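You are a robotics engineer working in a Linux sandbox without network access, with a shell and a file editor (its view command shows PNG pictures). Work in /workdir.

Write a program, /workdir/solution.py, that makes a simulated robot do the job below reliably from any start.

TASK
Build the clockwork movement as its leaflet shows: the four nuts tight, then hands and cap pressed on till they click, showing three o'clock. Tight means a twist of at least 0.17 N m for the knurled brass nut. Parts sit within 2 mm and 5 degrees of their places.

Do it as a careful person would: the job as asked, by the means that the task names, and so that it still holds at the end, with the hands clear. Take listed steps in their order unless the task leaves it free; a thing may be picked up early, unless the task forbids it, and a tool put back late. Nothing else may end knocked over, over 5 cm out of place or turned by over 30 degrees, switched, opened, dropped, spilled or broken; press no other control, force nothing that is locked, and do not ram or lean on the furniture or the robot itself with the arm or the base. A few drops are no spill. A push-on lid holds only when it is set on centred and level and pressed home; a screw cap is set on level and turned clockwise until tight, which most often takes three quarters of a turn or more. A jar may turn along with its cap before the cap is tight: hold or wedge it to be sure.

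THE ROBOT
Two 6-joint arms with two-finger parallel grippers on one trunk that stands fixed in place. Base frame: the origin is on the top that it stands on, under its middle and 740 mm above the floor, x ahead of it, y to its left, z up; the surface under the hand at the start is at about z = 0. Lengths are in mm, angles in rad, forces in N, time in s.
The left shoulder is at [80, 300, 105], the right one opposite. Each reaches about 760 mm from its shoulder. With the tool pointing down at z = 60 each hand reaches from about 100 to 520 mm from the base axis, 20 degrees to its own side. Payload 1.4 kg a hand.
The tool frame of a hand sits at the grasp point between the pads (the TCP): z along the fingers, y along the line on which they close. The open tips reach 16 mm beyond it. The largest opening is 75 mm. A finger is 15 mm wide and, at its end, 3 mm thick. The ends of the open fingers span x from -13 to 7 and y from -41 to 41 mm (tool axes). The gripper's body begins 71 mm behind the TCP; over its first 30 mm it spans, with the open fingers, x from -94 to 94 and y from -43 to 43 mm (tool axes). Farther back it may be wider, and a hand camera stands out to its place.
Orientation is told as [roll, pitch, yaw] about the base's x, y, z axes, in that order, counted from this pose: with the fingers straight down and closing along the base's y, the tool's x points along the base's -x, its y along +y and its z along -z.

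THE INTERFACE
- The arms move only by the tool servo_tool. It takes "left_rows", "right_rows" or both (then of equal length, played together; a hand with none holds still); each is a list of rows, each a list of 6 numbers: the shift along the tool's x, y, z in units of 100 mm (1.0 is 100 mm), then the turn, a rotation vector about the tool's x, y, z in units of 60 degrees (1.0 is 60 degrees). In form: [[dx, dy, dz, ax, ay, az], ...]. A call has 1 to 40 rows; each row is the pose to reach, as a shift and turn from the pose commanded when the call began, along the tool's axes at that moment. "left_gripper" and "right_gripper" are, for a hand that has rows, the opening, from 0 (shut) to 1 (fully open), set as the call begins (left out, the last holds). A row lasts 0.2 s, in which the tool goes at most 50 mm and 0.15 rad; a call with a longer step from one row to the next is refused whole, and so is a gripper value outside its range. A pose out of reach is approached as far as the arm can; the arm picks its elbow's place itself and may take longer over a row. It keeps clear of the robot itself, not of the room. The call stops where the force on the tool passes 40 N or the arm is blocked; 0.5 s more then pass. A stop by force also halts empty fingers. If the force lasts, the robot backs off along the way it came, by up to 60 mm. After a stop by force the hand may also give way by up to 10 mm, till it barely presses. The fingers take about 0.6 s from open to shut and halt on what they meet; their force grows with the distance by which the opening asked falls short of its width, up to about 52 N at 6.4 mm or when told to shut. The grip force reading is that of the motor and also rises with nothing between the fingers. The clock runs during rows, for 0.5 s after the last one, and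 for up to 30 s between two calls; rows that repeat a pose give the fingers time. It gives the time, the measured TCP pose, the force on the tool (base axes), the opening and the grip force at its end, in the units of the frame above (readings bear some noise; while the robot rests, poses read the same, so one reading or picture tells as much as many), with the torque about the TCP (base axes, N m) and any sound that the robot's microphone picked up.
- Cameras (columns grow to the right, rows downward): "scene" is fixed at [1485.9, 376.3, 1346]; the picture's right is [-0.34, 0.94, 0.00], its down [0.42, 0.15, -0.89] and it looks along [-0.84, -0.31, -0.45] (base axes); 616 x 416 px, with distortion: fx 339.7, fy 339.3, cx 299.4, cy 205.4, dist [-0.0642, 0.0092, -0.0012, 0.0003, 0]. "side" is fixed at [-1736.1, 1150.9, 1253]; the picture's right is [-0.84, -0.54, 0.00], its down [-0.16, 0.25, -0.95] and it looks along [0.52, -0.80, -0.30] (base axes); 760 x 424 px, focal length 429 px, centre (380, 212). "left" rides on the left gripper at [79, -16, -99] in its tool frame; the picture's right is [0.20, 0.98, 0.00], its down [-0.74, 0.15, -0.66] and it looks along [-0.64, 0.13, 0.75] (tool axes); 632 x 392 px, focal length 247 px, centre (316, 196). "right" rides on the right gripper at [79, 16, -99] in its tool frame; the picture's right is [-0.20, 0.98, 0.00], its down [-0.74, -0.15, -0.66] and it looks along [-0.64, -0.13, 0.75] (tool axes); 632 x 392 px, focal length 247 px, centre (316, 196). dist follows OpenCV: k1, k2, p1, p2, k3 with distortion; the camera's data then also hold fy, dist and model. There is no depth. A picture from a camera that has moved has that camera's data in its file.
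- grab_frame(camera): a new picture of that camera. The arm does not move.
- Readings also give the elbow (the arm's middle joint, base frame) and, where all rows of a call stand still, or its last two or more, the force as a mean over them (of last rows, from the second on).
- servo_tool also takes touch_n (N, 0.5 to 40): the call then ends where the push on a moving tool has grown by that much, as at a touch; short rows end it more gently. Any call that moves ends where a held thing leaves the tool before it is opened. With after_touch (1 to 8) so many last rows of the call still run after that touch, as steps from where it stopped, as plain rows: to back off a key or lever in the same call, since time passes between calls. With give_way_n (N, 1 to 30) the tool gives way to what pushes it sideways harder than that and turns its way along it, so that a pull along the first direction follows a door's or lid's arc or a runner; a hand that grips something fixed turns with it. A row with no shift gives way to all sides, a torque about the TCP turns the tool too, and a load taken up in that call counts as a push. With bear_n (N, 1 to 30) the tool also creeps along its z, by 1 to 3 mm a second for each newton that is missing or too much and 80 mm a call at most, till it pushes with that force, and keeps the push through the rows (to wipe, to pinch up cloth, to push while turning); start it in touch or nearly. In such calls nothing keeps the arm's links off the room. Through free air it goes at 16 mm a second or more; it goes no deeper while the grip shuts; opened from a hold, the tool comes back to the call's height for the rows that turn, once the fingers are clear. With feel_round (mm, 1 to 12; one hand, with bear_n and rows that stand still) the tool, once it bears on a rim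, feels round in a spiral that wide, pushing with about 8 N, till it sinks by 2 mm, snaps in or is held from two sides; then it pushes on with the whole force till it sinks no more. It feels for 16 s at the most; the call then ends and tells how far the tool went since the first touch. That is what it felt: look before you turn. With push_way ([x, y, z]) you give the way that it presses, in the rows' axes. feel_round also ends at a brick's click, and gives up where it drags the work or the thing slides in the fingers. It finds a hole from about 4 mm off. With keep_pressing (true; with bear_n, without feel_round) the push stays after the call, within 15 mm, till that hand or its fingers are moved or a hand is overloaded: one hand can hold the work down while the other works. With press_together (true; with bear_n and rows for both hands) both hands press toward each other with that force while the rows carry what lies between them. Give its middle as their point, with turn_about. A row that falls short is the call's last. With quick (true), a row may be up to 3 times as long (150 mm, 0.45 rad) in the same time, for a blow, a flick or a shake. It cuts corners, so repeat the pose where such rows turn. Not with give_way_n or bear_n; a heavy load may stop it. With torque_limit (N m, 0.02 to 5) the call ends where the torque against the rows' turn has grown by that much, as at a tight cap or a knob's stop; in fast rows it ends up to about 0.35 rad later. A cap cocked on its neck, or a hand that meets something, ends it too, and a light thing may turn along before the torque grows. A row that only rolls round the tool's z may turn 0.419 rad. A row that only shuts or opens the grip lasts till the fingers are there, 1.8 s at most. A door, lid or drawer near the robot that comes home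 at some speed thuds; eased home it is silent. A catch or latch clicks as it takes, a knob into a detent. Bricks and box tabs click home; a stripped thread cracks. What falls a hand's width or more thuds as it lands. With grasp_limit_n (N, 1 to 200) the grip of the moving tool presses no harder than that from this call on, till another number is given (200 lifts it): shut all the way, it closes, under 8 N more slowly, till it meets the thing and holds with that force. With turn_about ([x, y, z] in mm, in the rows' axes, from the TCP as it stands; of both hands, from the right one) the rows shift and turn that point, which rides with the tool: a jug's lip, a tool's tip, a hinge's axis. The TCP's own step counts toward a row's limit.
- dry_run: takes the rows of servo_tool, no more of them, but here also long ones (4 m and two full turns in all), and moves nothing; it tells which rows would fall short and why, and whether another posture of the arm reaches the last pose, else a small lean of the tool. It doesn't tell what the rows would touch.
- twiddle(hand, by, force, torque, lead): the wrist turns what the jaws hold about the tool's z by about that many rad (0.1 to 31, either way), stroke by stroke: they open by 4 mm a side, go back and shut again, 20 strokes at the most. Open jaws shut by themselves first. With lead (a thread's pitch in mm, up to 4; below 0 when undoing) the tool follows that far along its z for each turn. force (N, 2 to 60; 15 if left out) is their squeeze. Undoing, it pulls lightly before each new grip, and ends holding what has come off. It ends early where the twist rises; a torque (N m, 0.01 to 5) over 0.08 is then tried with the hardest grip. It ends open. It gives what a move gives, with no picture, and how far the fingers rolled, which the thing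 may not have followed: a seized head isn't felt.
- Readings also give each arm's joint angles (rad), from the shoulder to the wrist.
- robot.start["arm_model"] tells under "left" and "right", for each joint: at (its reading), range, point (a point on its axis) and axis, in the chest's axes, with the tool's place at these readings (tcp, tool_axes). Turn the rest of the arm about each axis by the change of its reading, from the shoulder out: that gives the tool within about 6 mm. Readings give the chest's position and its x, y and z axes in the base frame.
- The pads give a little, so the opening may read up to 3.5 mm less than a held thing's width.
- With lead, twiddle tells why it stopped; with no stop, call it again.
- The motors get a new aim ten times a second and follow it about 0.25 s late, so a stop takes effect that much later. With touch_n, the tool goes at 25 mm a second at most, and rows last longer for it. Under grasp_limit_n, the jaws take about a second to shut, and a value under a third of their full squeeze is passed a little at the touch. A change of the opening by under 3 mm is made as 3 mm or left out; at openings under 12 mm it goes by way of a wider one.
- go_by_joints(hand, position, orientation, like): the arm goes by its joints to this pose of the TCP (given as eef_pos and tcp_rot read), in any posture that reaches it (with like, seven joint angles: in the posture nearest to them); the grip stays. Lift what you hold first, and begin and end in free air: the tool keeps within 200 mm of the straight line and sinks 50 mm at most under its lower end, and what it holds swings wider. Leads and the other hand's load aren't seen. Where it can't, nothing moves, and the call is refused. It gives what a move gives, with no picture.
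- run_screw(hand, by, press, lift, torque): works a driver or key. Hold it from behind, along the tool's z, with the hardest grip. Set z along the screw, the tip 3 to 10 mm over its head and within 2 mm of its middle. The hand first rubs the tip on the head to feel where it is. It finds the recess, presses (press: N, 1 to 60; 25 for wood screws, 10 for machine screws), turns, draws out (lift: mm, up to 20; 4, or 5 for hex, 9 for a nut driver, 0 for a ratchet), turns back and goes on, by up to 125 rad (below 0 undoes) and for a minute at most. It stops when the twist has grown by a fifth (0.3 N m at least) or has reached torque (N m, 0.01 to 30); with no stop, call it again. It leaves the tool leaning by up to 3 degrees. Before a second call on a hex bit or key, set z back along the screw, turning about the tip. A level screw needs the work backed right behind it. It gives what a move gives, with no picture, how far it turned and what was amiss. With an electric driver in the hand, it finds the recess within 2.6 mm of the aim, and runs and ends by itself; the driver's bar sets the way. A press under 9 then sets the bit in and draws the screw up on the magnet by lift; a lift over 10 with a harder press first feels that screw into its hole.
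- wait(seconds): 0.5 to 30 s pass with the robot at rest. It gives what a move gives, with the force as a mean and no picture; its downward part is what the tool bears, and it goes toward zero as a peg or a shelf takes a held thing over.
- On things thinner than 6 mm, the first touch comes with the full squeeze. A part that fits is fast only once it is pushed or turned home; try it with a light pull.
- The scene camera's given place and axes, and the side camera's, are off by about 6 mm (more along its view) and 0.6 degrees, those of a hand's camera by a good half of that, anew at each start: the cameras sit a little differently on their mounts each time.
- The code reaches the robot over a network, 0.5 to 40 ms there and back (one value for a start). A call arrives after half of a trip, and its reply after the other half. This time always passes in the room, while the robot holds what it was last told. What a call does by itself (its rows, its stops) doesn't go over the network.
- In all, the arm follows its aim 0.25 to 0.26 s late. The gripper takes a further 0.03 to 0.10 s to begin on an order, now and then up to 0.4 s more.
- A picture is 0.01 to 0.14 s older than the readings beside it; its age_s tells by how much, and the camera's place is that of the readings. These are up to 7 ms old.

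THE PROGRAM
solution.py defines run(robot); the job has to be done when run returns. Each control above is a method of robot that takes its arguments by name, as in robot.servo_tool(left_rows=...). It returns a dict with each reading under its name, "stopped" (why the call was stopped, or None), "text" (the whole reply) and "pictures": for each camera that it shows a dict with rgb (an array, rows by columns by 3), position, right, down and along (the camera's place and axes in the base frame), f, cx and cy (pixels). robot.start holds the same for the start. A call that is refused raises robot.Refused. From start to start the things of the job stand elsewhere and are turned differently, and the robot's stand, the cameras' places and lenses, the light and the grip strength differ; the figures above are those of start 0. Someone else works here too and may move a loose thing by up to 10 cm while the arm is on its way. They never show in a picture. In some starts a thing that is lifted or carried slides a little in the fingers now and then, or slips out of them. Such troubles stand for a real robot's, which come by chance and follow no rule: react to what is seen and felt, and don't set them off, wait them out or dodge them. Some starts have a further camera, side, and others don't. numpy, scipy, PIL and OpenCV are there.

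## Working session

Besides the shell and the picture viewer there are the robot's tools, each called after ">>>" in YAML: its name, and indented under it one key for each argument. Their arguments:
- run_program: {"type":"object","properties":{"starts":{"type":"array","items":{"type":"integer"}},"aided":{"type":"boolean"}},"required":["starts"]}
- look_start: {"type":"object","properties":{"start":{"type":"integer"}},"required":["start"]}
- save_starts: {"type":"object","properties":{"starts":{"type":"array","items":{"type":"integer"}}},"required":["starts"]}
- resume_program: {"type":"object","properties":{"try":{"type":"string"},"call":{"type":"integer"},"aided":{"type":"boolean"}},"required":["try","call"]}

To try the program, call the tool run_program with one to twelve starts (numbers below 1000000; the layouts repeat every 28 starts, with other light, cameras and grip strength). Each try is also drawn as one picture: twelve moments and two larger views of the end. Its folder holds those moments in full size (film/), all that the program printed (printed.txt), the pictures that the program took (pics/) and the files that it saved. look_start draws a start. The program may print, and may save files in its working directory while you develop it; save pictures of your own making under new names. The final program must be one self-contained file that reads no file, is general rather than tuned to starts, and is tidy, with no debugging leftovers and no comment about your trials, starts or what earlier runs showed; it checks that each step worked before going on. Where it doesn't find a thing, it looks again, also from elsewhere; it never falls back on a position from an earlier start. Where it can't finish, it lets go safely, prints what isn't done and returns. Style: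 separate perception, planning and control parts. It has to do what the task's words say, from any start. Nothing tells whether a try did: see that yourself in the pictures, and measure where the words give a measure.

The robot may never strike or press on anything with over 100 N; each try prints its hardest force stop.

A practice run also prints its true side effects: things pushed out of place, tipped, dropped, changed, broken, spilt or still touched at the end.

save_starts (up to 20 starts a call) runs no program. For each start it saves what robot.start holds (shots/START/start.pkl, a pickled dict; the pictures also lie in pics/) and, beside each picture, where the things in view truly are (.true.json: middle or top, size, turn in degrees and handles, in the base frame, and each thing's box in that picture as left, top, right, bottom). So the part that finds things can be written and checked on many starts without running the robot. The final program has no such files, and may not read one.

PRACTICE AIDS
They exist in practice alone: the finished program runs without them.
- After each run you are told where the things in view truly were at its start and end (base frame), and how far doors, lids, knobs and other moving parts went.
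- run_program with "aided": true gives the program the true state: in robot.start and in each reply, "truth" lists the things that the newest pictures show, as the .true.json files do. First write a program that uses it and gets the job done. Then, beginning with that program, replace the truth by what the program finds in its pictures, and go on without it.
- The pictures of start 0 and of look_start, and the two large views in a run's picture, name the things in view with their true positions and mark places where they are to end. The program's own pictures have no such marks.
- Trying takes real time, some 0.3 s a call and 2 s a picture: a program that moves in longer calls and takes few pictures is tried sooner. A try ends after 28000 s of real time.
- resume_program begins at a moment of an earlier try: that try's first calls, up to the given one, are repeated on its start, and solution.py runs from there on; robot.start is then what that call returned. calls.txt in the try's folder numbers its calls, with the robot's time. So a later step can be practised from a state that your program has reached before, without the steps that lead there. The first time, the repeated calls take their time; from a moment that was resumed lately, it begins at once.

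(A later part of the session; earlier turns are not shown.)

```bash
cd /workdir && sed -n 1851,2200p solution.py
```

```text
    def heard(self, *words):
        """Whether such a sound has come since the sounds were last cleared."""
        return any(word in sound for word in words for sound in self.sounds)

    @property
    def clicked(self):
        return self.heard("snap", "click")

    def call(self, control, **arguments):
        try:
            return getattr(self.robot, control)(**arguments)
        except self.robot.Refused as refusal:
            raise Mishap(f"the robot refused: {refusal}") from refusal

    def shoot(self):
        self.shot = Shot(self, self.call("grab_frame", camera=self.side)["pictures"][self.side])
        return self.shot

    @property
    def posture(self):
        """The true joints that the arm is aimed at."""
        return self.aim - self.lead + self.tool.deviation(self.tool.loads)

    @property
    def goal(self):
        return self.linkage.tool_at(self.posture)

    def aim_for(self, posture):
        return self.tool.as_read(posture) + self.lead

    def solve(self, targets, seed=None):
        """True joints for tool poses, and how far they and the aims keep inside their ranges."""
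        return self.linkage.solve(targets, seed, self.aim - self.posture)

    def rows_for(self, aims):
        """The robot's rows; their rotation vectors grow on past half a turn."""
        tools, rows, last = self.linkage.tool_at([self.aim, *aims]), [], np.zeros(3)
        for step in inverse(tools[0]) @ tools[1:]:
            vector = rotvec(step[:3, :3])
            last = min(vector, vector - 2 * np.pi * unit(vector),
                       key=lambda way: np.linalg.norm(way - last))
            rows.append(np.r_[step[:3, 3] / 100, last * 3 / np.pi].tolist())
        return {f"{self.side}_rows": rows}

    def is_clear(self, postures):
        """Asks the robot whether the arm can go through these postures."""
        corners = [self.posture, *postures]
        pace = max(0.04, np.abs(np.diff(corners, axis=0)).max(1).sum() / (40 - len(corners)))
        aims = [self.aim_for(posture) for posture in between(corners, pace)]
        reply = self.call("dry_run", **self.rows_for(aims))
        return not any("fall short" in key for key in reply)

    def play(self, aims, opening=None, **options):
        """Sends rows of aims. Tells whether they ran to their end or met a limit asked for."""
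        if opening is not None:
            options[f"{self.side}_gripper"] = float(np.clip(opening / FULL_OPENING, 0, 1))
        rows = [self.aim]
        for aim in np.clip(aims, self.linkage.low + 0.004, self.linkage.high - 0.004):
            step = twist_between(*self.linkage.tool_at([rows[-1], aim]))
            count = 1 + int(max(np.linalg.norm(step[:3]) / 45, np.linalg.norm(step[3:]) / 0.145))
            rows += [*np.linspace(rows[-1], aim, count + 1)[1:]]
        for first in range(1, len(rows), 40):
            path = np.array([self.aim, *rows[first:first + 40]])
            self.read(self.call("servo_tool", **self.rows_for(path[1:]), **options))
            if self.reply.get("heard"):
                self.sounds.append(str(self.reply["heard"]))
            stop = self.reply["stopped"]
            self.aim = self.aim_after_stop(path, stop) if stop else path[-1]
            stop = stop or next((key for key in self.reply if "of reach" in key), "")
            if "of reach" in stop and np.abs(self.aim - self.lead - self.tool.joints).max() > 0.08:
                self.aim = self.tool.joints + self.lead
            if "asked" in stop:
                return False
            if stop:
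                raise Mishap(stop)
        return True

    def aim_after_stop(self, path, stop):
        """After a touch the aim lies on its path, abreast of the tool; else at the tool."""
        if "row's line" not in stop:
            return self.tool.joints.copy()
        aims = np.concatenate([np.linspace(a, b, 30) for a, b in zip(path, path[1:])])
        offsets = self.linkage.tool_at(aims)[:, :3, 3] - self.reading("eef_pos")
        return aims[np.linalg.norm(offsets, axis=1).argmin()]

    def follow(self, postures, speed=30.0, **options):
        """Goes through true postures, easing in and out; speed is in mm a row."""
        corners = np.array([self.posture, *postures])
        fine = np.concatenate([np.linspace(a, b, 12, endpoint=False)
                               for a, b in zip(corners, corners[1:])] + [corners[-1:]])
        tools = self.linkage.tool_at(fine)
        shifts = np.linalg.norm(np.diff(tools[:, :3, 3], axis=0), axis=1)
        turns = np.linalg.norm(np.diff(tools[:, :3, :3], axis=0), axis=(1, 2)) / np.sqrt(2)
        way = np.r_[0, np.cumsum(np.maximum(shifts / speed, turns / min(0.11, speed / 150)))]
        count = int(np.ceil(1.2 * way[-1])) + 1
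        share = np.arange(1, count + 1) / count
        marks = (share - 0.2 * np.sin(2 * np.pi * share) / (2 * np.pi)) * way[-1]
        steps = np.transpose([np.interp(marks, way, joint) for joint in fine.T])
        return self.play([self.aim_for(step) for step in [*steps, steps[-1]]], **options)

    def line_to(self, target, speed=12.0, **options):
        """Moves the tool straight to a true pose."""
        start = self.goal
        twist = twist_between(start, target)
        count = 1 + int(max(np.linalg.norm(twist[:3]) / 15, np.linalg.norm(twist[3:]) / 0.1))
        poses = [nudged(start, twist * k / count) for k in range(1, count + 1)]
        return self.follow(self.linkage.solve(poses, self.posture)[0], speed, **options)

    def rise(self, height, speed=12.0, way=Z, **options):
        return self.line_to(shifted(self.goal, way * height), speed, **options)

    def heave(self, height):
        """Lifts a load by so much, though it drags the arm down."""
        level = self.tool.frame[2, 3] + height
        self.rise(height, 6)
        if self.tool.frame[2, 3] < level - 8:
            self.take_up_sag(0.8)
            self.rise(level - self.goal[2, 3], 6)

    def back_off(self, height, **options):
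        """Rises by as much as the arm can, leaning if it has to."""
        way = [raised(self, self.posture, level) for level in (20, height)]
        if self.is_clear(way):
            self.follow(way, 12, **options)

    def sweep(self, tools, pause=0, **options):
        """Goes through true poses, one a row, after a pause for the fingers."""
        aims = [self.aim_for(posture) for posture in self.linkage.solve(tools)[0]]
        return self.play([self.aim] * pause + aims, **options)

    def take_up_sag(self, share):
        self.lead += share * (self.aim - self.tool.joints - self.lead)

    def settle(self, target, probe=(0, 0, TIP), tolerance=0.6):
        """Brings a point of the tool precisely to its place in a target pose."""
        (posture, above), margins = self.linkage.solve(
            [target, shifted(target, Z * self.RUN_UP_HEIGHT)], self.posture)
        if margins[0] < -0.01 or margins[1] < -0.1:
            raise Mishap("the arm cannot get there")
        run_up, lead = above - posture + self.RUN_UP, self.lead.copy()
        for gain in (0.9, 0.6, 0.5, 0.5, 0.5, 0.0):
            aim = self.aim_for(posture)
            way = np.linspace(self.aim, aim + run_up, 2 + int(np.abs(aim - self.aim).max() / 0.04))
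            self.play([*way[1:], *(aim + run_up * share for share in (1, 0.66, 0.33, 0, 0))])
            miss = carry(self.tool.frame, probe) - carry(target, probe)
            if np.linalg.norm(miss[:2]) < tolerance and abs(miss[2]) < 2 * tolerance:
                break
            self.take_up_sag(gain)
        if np.linalg.norm(miss) > 7:
            self.lead = lead
            raise Mishap("something holds the tool back")

    def press(self, probe, most, way):
        """Pushes down with a point of the tool, harder and harder, till something snaps in.

        The aim is set as far beyond the pose as each joint gives under such a push, so
        that the push is straight. It also ends at the most force (below 0: a pull) or
        after so much way.
        """
        tool, motion = self.linkage.motion(self.tool.true_joints())
        down = -(transport(tool[:3, 3], carry(tool, probe)) @ motion)[2]
        give = np.sign(most) * down / 1000 / self.STIFFNESS
        rest, count = self.tool.joints + self.lead, len(self.sounds)
        for force in np.arange(4, abs(most) + 1, 4):
            self.play([rest + give * (force - less) for less in (2.5, 1, 0, 0)])
            if len(self.sounds) > count or abs(tool[2, 3] - self.tool.frame[2, 3]) > way:
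                break
        for share in (0.3, 0.0):
            eased = self.tool.joints + self.lead + give * force * share
            self.play(np.linspace(self.aim, eased, 4)[1:])

    def grip(self, opening, rows=3, **options):
        return self.play([self.aim] * rows, opening, **options)


# =============================================================================
# Control: the job
# =============================================================================

TIGHT_TWIST = 0.25


class Job:
    """Works through the leaflet, one part after the other."""

    def __init__(self, robot):
        self.robot, self.belief = robot, Belief()
        self.hands = [Hand(robot, side, self.belief) for side in ("left", "right")]
        self.scene = Scene(self.belief)
        self.planner = Planner(self.scene, self.hands)
        self.plate, self.steps = self.scene.plate, leaflet()
        self.busy = None     # the hand that is not parked
        self.misses = 0      # looks in a row that lacked the back plate

    # ------------------------------------------------------------------ moving

    def go(self, hand, posture, opening=None):
        """Takes a hand to a posture, after the other one has made room. Tells whether it could."""
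        if hand is not self.busy:
            self.park()
        routes = self.planner.routes(hand, posture, hand.opening if opening is None else opening)
        route = next(filter(hand.is_clear, islice(routes, 8)), None)
        if route:
            self.busy = hand
            hand.follow(route, opening=opening)
            hand.take_up_sag(0.7)
        return bool(route)

    def park(self):
        if self.busy and not self.go(self.busy, PARK):
            raise Mishap("an arm finds no way back")
        self.busy = None

    def travel(self, hand, target, opening=None):
        """Takes a tool to a pose. With a load it halts above it first, to learn its sag."""
        posture, margin = hand.solve(target)
        if margin >= 0 and hand.held:
            self.go(hand, raised(hand, posture, 20))
        if margin < 0 or not self.go(hand, posture, opening):
            raise Mishap("the arm cannot get there")

    # ------------------------------------------------------------------ looking

    def look(self, hand, needed=(), sought=()):
        """Measures the parts in a new picture. Returns the needed ones that it lacks."""
        shot, scene, seen = hand.shoot(), self.scene, []
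        if hand.held:
            hand.held.loosen(spread(0.5, 0.01))
            if (scene.observe(shot, hand.held, most_surprise=16)
                    or scene.observe_near(shot, hand.held)):
                seen.append(hand.held)
        for part in sorted(scene.known, key=lambda part: -part.kind.radius):
            if part is not hand.held and (part in needed or scene.in_view(shot, part) > 0.3):
                if scene.observe(shot, part):
                    seen.append(part)
        seen += [part.parent for part in seen if part.kind in (FRONT_PLATE, DIAL)]
        lacking = [part for part in needed
                   if part not in seen and not scene.observe_near(shot, part)]
        for part in sought:
            if not part.sightings:
                scene.search(shot, part)
        return lacking

    def survey(self):
        """Calibrates both cameras and looks over the table for the whole kit."""
        for hand in self.hands:
            self.scene.calibrate_mount(Shot(hand, self.robot.start["pictures"][hand.side]))
        for hand in self.hands:
            hand.follow([RAISED])
            for k, posture in enumerate(LOOKOUTS[hand.side]):
                hand.follow([np.array(posture)], opening=0)
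                kinds = (TRAIN * (self.plate.sightings > 0) if hand.side == "left"
                         else [FRONT_PLATE, DIAL] + SMALL_PARTS * (k > 0))
                self.look(hand, sought=[part for part in self.scene.parts
                                        if part.kind in (BACK_PLATE, *kinds)])
            hand.follow([PARK])
        self.find(self.scene.parts)
        if not self.plate.sightings:
            raise Mishap("the back plate is nowhere to be seen")
        self.planner.fence_off_leaflet()

    def find(self, parts):
        """Looks for those parts that are missing, from one set of lookouts after the other."""
        for part in parts:
            tours, last = self.planner.tours(part), part.frame[:3, 3]
            while part.missing and (tour := next(tours, None)):
                views = self.look_from(*tour, part, parts)
                if part.upset and part.sightings:
                    self.inspect(part, carry(part.frame, part.kind.middle))
                if part.upset and views:
                    for site in fall_sites(views, part.kind, last, self.plate.frame):
                        if part.upset:
                            self.inspect(part, site)

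    def look_from(self, hand, postures, part, sought=()):
        """Gathers views from some lookouts for as long as a part is missing."""
        views = []
        for posture in postures:
            if part.missing and self.go(hand, posture, 0):
                self.look(hand, sought=sought)
                views.append(View(hand.shot, set(self.scene.known) - {part}))
        return views

    def inspect(self, part, site):
        """Takes close looks at a site to see whether, and how, an upset part lies there."""
        lookouts = self.planner.lookouts_round(site, 135 + 1.2 * part.kind.bulk)
        views = self.look_from(*lookouts, part)
        if len(views) > 1:
            make_out(views, self.scene, part, site)
        part.upset = not part.sightings

    def look_at_plate(self, hand, *parts):
        lacking = self.plate in self.look(hand, [self.plate, *parts])
        self.misses = self.misses + 1 if lacking else 0
        if self.misses > 1:
            self.scene.forget(self.plate)
        if lacking:
            raise Mishap("the back plate is not seen where it was")

    def look_with_load(self, grip):
        if grip.base:
            self.look_at_plate(grip.hand, grip.part)
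        else:
            self.look(grip.hand, [grip.part])

    # ------------------------------------------------------------------ taking and placing

    def plan(self, step):
        loose = [part for part in self.scene.of_kind(step.kind) if part.parent is None]
        self.find(loose)
        loose = [part for part in loose if part.sightings]
        if not loose:
            raise Impasse(f"the {step.kind.name} is nowhere to be seen")
        if any(part.frame[0, 3] < NEAR_ROBOT for part in loose):
            self.park()
        step.grip = grip = self.planner.choose_grip(step, loose)
        if grip is None:
            raise Impasse(f"the {step.kind.name} is out of reach")
        step.tried.append((grip.hand, grip.part.frame @ grip.tool))

    def take(self, step):
        """Closes the fingers on a part, after a look whether it is still there."""
        grip = step.grip
        hand, part, expected = grip.hand, grip.part, grip.part.frame
        way = way_out(expected @ grip.tool, grip.across)
        self.travel(hand, shifted(expected @ grip.tool, way * step.lift), step.width + JAW_PLAY)
        if self.look(hand, [part]) and part.parent is None:
            self.scene.forget(part)
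            self.look(hand, sought=[part])
        if part.missing or np.linalg.norm(twist_between(expected, part.frame)[:3]) > 12:
            raise Mishap("it is not where it was")
        if not hand.is_clear([hand.solve(part.frame @ grip.tool, hand.posture)[0]]):
            raise Mishap("the arm cannot get down to it")
        hand.settle(shifted(part.frame @ grip.tool, way * (step.lift - 8)), tolerance=1.0)
        hand.rise(8 - step.lift, 6, way)
        miss = twist_between(part.frame @ grip.tool, hand.tool.frame)[:3]
        if np.linalg.norm(miss) > 6.5:
            raise Mishap("something is in the fingers' way")
        if miss[2] > 0.8:
            hand.rise(-miss[2], 3)
        hand.grip(0)
        hand.sounds.clear()
        if abs(hand.opening - step.width) > 2.8:
            raise Mishap("the fingers did not close on it")
        if part.parent is None:
            grip.origin = grip.place() if part.toppled else part.frame
        part.hand_over(hand.tool, spread(1.0, 0.02 + 0.08 * np.abs(part.frame[:3, 2])))
        hand.held = part
```

```bash
cd /workdir && sed -n 2201,2520p solution.py
```

```text
    def fetch(self, step):
        self.plan(step)
        self.take(step)
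        step.grip.hand.heave(step.lift)
        self.look(step.grip.hand, [step.grip.part])

    def stir(self, grip, level, reach):
        """Circles and rocks a part that bears on something, so that it may find its hole."""
        hand, yaw = grip.hand, 2 * reach / max(grip.part.kind.radius, 30)
        hand.sweep([shifted(grip.over_place(max(level - 5, -4), yaw * np.sin(2 * phase)),
                            np.r_[polar(reach, phase), 0])
                    for phase in np.linspace(0, 2 * np.pi, 25)])
        hand.line_to(shifted(hand.tool.frame, -4 * Z), 3)

    def enter(self, grip, approach, entry, slack):
        """Brings a held part over the tips of its pins and a little way down them."""
        hand, passed = grip.hand, max(entry - 5, slack)
        self.travel(hand, grip.over_place(approach))
        if approach > entry + 15:
            self.look_with_load(grip)
            hand.settle(grip.over_place(approach - 4), grip.part.local[:3, 3], 2.0)
            hand.line_to(grip.over_place(entry + 12), 6)
        for reach in (0, 0, 1.5, 2.5, 3.5):
            self.look_with_load(grip)
            hand.settle(grip.over_place(entry + 4), grip.part.local[:3, 3])
            hand.rise(-13, 3)
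            if reach and grip.offset()[2] > passed:
                self.stir(grip, grip.offset()[2], reach)
            if grip.offset()[2] <= passed:
                return
            if grip.base and abs(entry - grip.offset()[2]) < 6:
                self.scene.feel(grip.part, grip.base, entry - grip.offset()[2])
            hand.rise(14)
        raise Mishap("it does not go on its pin")

    def lower(self, grip, slack):
        """Slides a held part down to its place, stirring it where it sticks."""
        hand = grip.hand
        for reach in (1.0, 2.0, 3.5, None):
            if grip.offset()[2] > 8:
                hand.rise(4 - grip.offset()[2], 5, touch_n=10)
            hand.line_to(shifted(hand.goal, Z * (max(-grip.offset()[2] - 4, -8)
                                                 + hand.tool.frame[2, 3] - hand.goal[2, 3])), 3)
            if grip.offset()[2] < slack or hand.clicked:
                return
            if reach:
                hand.line_to(grip.over_place(grip.offset()[2] + 3), 4)
                self.look_with_load(grip)
                self.stir(grip, grip.offset()[2] - 3, reach)
        raise Mishap("it sticks on its way down")

    def seat(self, step):
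        """Takes a part down its pins, rightly turned, and presses it on if it is to click."""
        grip, hand = step.grip, step.grip.hand
        for tries_left in (3, 2, 1, 0):
            self.lower(grip, step.slack)
            self.look_with_load(grip)
            height, yaw = grip.offset()[[2, 5]]
            true = height < step.slack + 0.5 and (step.kind not in AIMED or abs(yaw) < 0.025)
            if true or not tries_left or hand.clicked:
                break
            hand.settle(grip.over_place(height + 2), grip.part.local[:3, 3], 1.5)
        if step.kind in PRESSED:
            if not hand.clicked:
                hand.press(grip.part.local[:3, 3], 28, 6)
            step.fast = hand.clicked

    def let_go(self, step, grip):
        hand, part = grip.hand, grip.part
        grip.tool = inverse(part.local)
        part.hand_over(grip.base, spread(0.7, (0.01, 0.01, 0.06)))
        hand.held = None
        hand.grip(step.width + JAW_PLAY - 2)
        hand.rise(max(step.entry - 15, 22) if grip.base else step.lift,
                  way=way_out(hand.goal, grip.across))
        if self.look(hand, [part]):
            hand.back_off(25)
            self.look(hand, [part])

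    def fit(self, step):
        """Carries a held part to the back plate and sets it in its place."""
        grip = step.grip
        self.enter(grip, step.approach, step.entry, step.slack)
        for gate in step.gates[1:]:
            level = gate - grip.seat[2, 3]
            grip.hand.line_to(grip.over_place(level + 4), 5, touch_n=10)
            self.look_with_load(grip)
            grip.hand.line_to(grip.over_place(level + 3), 3)
        self.seat(step)
        self.let_go(step, grip)

    def set_down(self, step, seat):
        """Puts a held part on the table, or back on what it waited on."""
        grip = replace(step.grip, base=None, seat=seat)
        slack = 4.0 if step.kind.rest and seat[2, 3] > step.kind.rest / 2 else step.lift
        self.enter(grip, step.lift + 4, step.lift - 8, slack)
        self.lower(grip, slack)
        self.let_go(step, grip)
        if grip.across:
            self.scene.forget(grip.part, upset=True)

    def leave(self, hand):
        """Lowers what a hand holds till it rests on something, and lets go of it."""
        with suppress(Mishap):
            hand.rise(-hand.held.frame[2, 3] - 15, 5, touch_n=8)
        self.scene.forget(hand.held, upset=True)
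        hand.held = None
        hand.grip(hand.opening + JAW_PLAY)
        hand.back_off(35)

    def refit(self, step):
        """Takes hold of a part on its pins once more. One that has clicked is pulled off."""
        grip, hand = step.grip, step.grip.hand
        self.take(step)
        step.refits += 1
        if step.fast:
            hand.press(grip.part.local[:3, 3], -32, 5)
            if hand.heard("pop"):
                step.fast = False
                hand.sounds.clear()
                hand.line_to(grip.over_place(step.entry + 12), 4)
                return
            hand.line_to(grip.over_place(0), 3)
        else:
            self.seat(step)
        self.let_go(step, grip)

    def recover(self, step):
        """Gets the busy hand clear of things after a mishap. It keeps what it still holds."""
        hand, grip = self.busy, step.grip
        if hand is None:
            return
        low = hand.goal[2, 3] < ARBOR_TOP + 40
        if hand.held is None:
            if low:
                hand.grip(max(hand.opening, step.width) + 8)
                hand.back_off(35)
            return
        offset = grip.offset()
        over_pins = grip.base and np.linalg.norm(offset[:2]) < 12
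        hand.grip(0)
        if hand.opening < step.width - 4:
            self.look_for_fallen(step, over_pins)
        elif over_pins and offset[2] < step.entry + 8:
            hand.rise(step.entry + 11 - offset[2], 6)
        elif low and not over_pins:
            hand.back_off(35)

    def look_for_fallen(self, step, over_pins):
        """A part has left the fingers. It may have slid down its pins; else it is sought anew."""
        grip, hand, part = step.grip, step.grip.hand, step.grip.part
        hand.held = None
        self.scene.forget(part, upset=True)
        hand.back_off(35, opening=step.width + JAW_PLAY)
        if over_pins:
            part.reset(grip.base, grip.seat, spread((0.5, 0.5, 2), (0.01, 0.01, 0.2)))
            part.upset = False
            if self.look(hand, [part]):
                self.scene.forget(part, upset=True)

    # ------------------------------------------------------------------ making fast

    def tighten(self, step):
        """Runs a nut down stroke by stroke till a second, slow stroke proves it tight."""
        nut, opening = step.grip.part, 36.0

        def axis(height=0.0):
            return carry(self.plate.frame, (*step.grip.seat[:2, 3], NUT_GRIP_LEVEL + height))

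        def heading():
            return middle + wrap(yaw_of(hand.goal @ pose(rotation=TOOL_DOWN)) - middle)

        def arc(start, end, pace, sink=0.0):
            shares = np.linspace(0, 1, 2 + int(abs(end - start) / pace))[1:]
            return [tool_pose(axis(-sink * share), start + (end - start) * share, tilt)
                    for share in shares]

        def stroke(start, end, pace):
            """Tells whether the twist ended the stroke, and how far it went."""
            hand.sweep(arc(heading(), start, 0.14), 2, opening=opening)
            free = hand.sweep(arc(start, end, pace, 1.0), 3, opening=0, torque_limit=TIGHT_TWIST)
            if abs(hand.opening - step.width) > 2.8:
                raise Mishap("the fingers lost hold of it")
            return not free, start - heading()

        hand, headings, tilt = self.planner.choose_stroke(nut, axis(), opening)
        if len(headings) < 5:
            raise Impasse("a nut's stud is out of reach")
        first, middle, last = headings[0], headings.mean(), headings[-1]
        self.travel(hand, tool_pose(axis(24), middle, tilt), opening)
        self.look_at_plate(hand)
        hand.settle(tool_pose(axis(16), middle, tilt), tolerance=1.0)
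        hand.rise(-16, 6)
        turned, tight = 0.0, False
        while turned < 55 and not tight:
            resisted, angle = stroke(first, last, 0.14)
            turned += max(angle, 0.5)
            if resisted:
                resisted, angle = stroke(middle, max(middle - 0.6, last), 0.03)
                tight = resisted and angle < 0.2
        hand.grip(opening)
        hand.line_to(tool_pose(axis(22), heading(), tilt))
        step.grip.seat = flat(*step.grip.seat[:2, 3], NUT_TIGHT)
        nut.reset(self.plate, step.grip.seat, spread((0.5, 0.5, 2.5), 0.01))
        self.look(hand, [nut])
        step.fast = tight and step.grip.offset()[2] < 2.5

    def press_from_above(self, step):
        """Presses a hand's hub, with the arbor between the fingertips, or the cap's top."""
        part = step.grip.part
        opening, top = (0.0, 12.0) if step.kind is CAP else (7.5, 8.0)

        def point(height):
            return carry(self.plate.frame, Z * (part.local[2, 3] + top + height))

        hand, headings, tilt = self.planner.choose_stroke(part, point(20), opening)
        if not len(headings):
            raise Impasse(f"the {part.kind.name} is out of reach")
        heading, clear = headings.mean(), max(ARBOR_TOP + 3 - part.local[2, 3] - top, 4)
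        self.travel(hand, tool_pose(point(clear + 10), heading, tilt), opening)
        self.look_at_plate(hand)
        hand.settle(tool_pose(point(clear), heading, tilt))
        hand.sounds.clear()
        hand.rise(-clear - 2, 3)
        hand.press((0, 0, TIP), 32, 8)
        hand.rise(clear + 18, 6)
        part.loosen(spread((0.2, 0.2, 2), 0.03))
        lacking = self.look(hand, [part])
        step.fast = hand.clicked or not lacking and -3 < step.grip.offset()[2] < 0.8

    # ------------------------------------------------------------------ the leaflet

    def fault(self, step):
        """What is still wrong with a step, or None."""
        if step.grip is None or step.grip.part.parent is not self.plate:
            return "not fitted"
        offset = step.grip.offset()
        if step.kind is NUT:
            return None if step.fast else "not tight"
        lenient = step.passed or step.refits > 1
        most_turn, most_height = (0.087, 3.5) if lenient else (0.055, 2.2)
        if step.kind in AIMED and abs(offset[5]) > most_turn:
            return "turned"
        if step.kind in PRESSED:
            return None if step.fast else "not pressed home"
        return "not down" if offset[2] > most_height else None

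    def advance(self, step, carried):
        """Does the next thing that a step needs. A part that would not go on is gripped anew."""
        self.find([self.plate])
        if not self.plate.sightings:
            raise Impasse("the back plate is nowhere to be seen")
        fault = self.fault(step)
        if fault == "not tight":
            self.tighten(step)
        elif fault == "not pressed home":
            self.press_from_above(step)
        elif fault != "not fitted":
            self.refit(step)
        elif not (step.grip and step.grip.hand.held):
            self.fetch(step)
        elif carried > 5:
            hand, tool = step.tried[-1]
            self.travel(hand, shifted(tool, Z * step.lift))
            self.leave(hand)
        elif step.grip.base is None:
            self.set_down(step, self.planner.spot_in_reach(step))
        elif carried > 2:
            self.set_down(step, step.grip.origin)
        else:
            self.fit(step)

    def carry_out(self, step):
        carried, attempts = 0, Counter()
        while fault := self.fault(step):
            attempts[fault] += 1
            if attempts[fault] > (30 if fault == "not fitted" else 6):
                raise Impasse(f"the {step.kind.name} is still {fault}")
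            carried = carried + 1 if step.grip and step.grip.hand.held else 0
            try:
                try:
                    self.advance(step, carried)
                except Mishap as mishap:
                    print(f"{step.kind.name}: {mishap}")
                    self.recover(step)
            except Mishap as mishap:
                print(f"{step.kind.name}, while getting clear: {mishap}")
        step.passed = True

    def withdraw(self):
        """Puts back what is still held, or else lowers it till it rests, and gets clear."""
        hand = self.busy
        for step in self.steps:
            if hand and step.grip and step.grip.part is hand.held:
                with suppress(Mishap):
                    self.set_down(step, step.grip.origin)
        if hand and hand.held:
            with suppress(Mishap):
                self.leave(hand)
        with suppress(Mishap):
            self.park()

    def build(self):
        try:
            self.survey()
            for step in self.steps:
                self.carry_out(step)
        except (Mishap, Impasse) as trouble:
            print(f"Giving up: {trouble}.")
        finally:
            self.withdraw()
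        undone = [f"{step.kind.name} {self.fault(step)}" for step in self.steps if self.fault(step)]
        print(f"Not done: {', '.join(undone)}." if undone else "The movement is built.")


def run(robot):
    Job(robot).build()
```

```bash
cd /workdir && cp solution.py dev/final_v1.py
```

```text
(no output)
```

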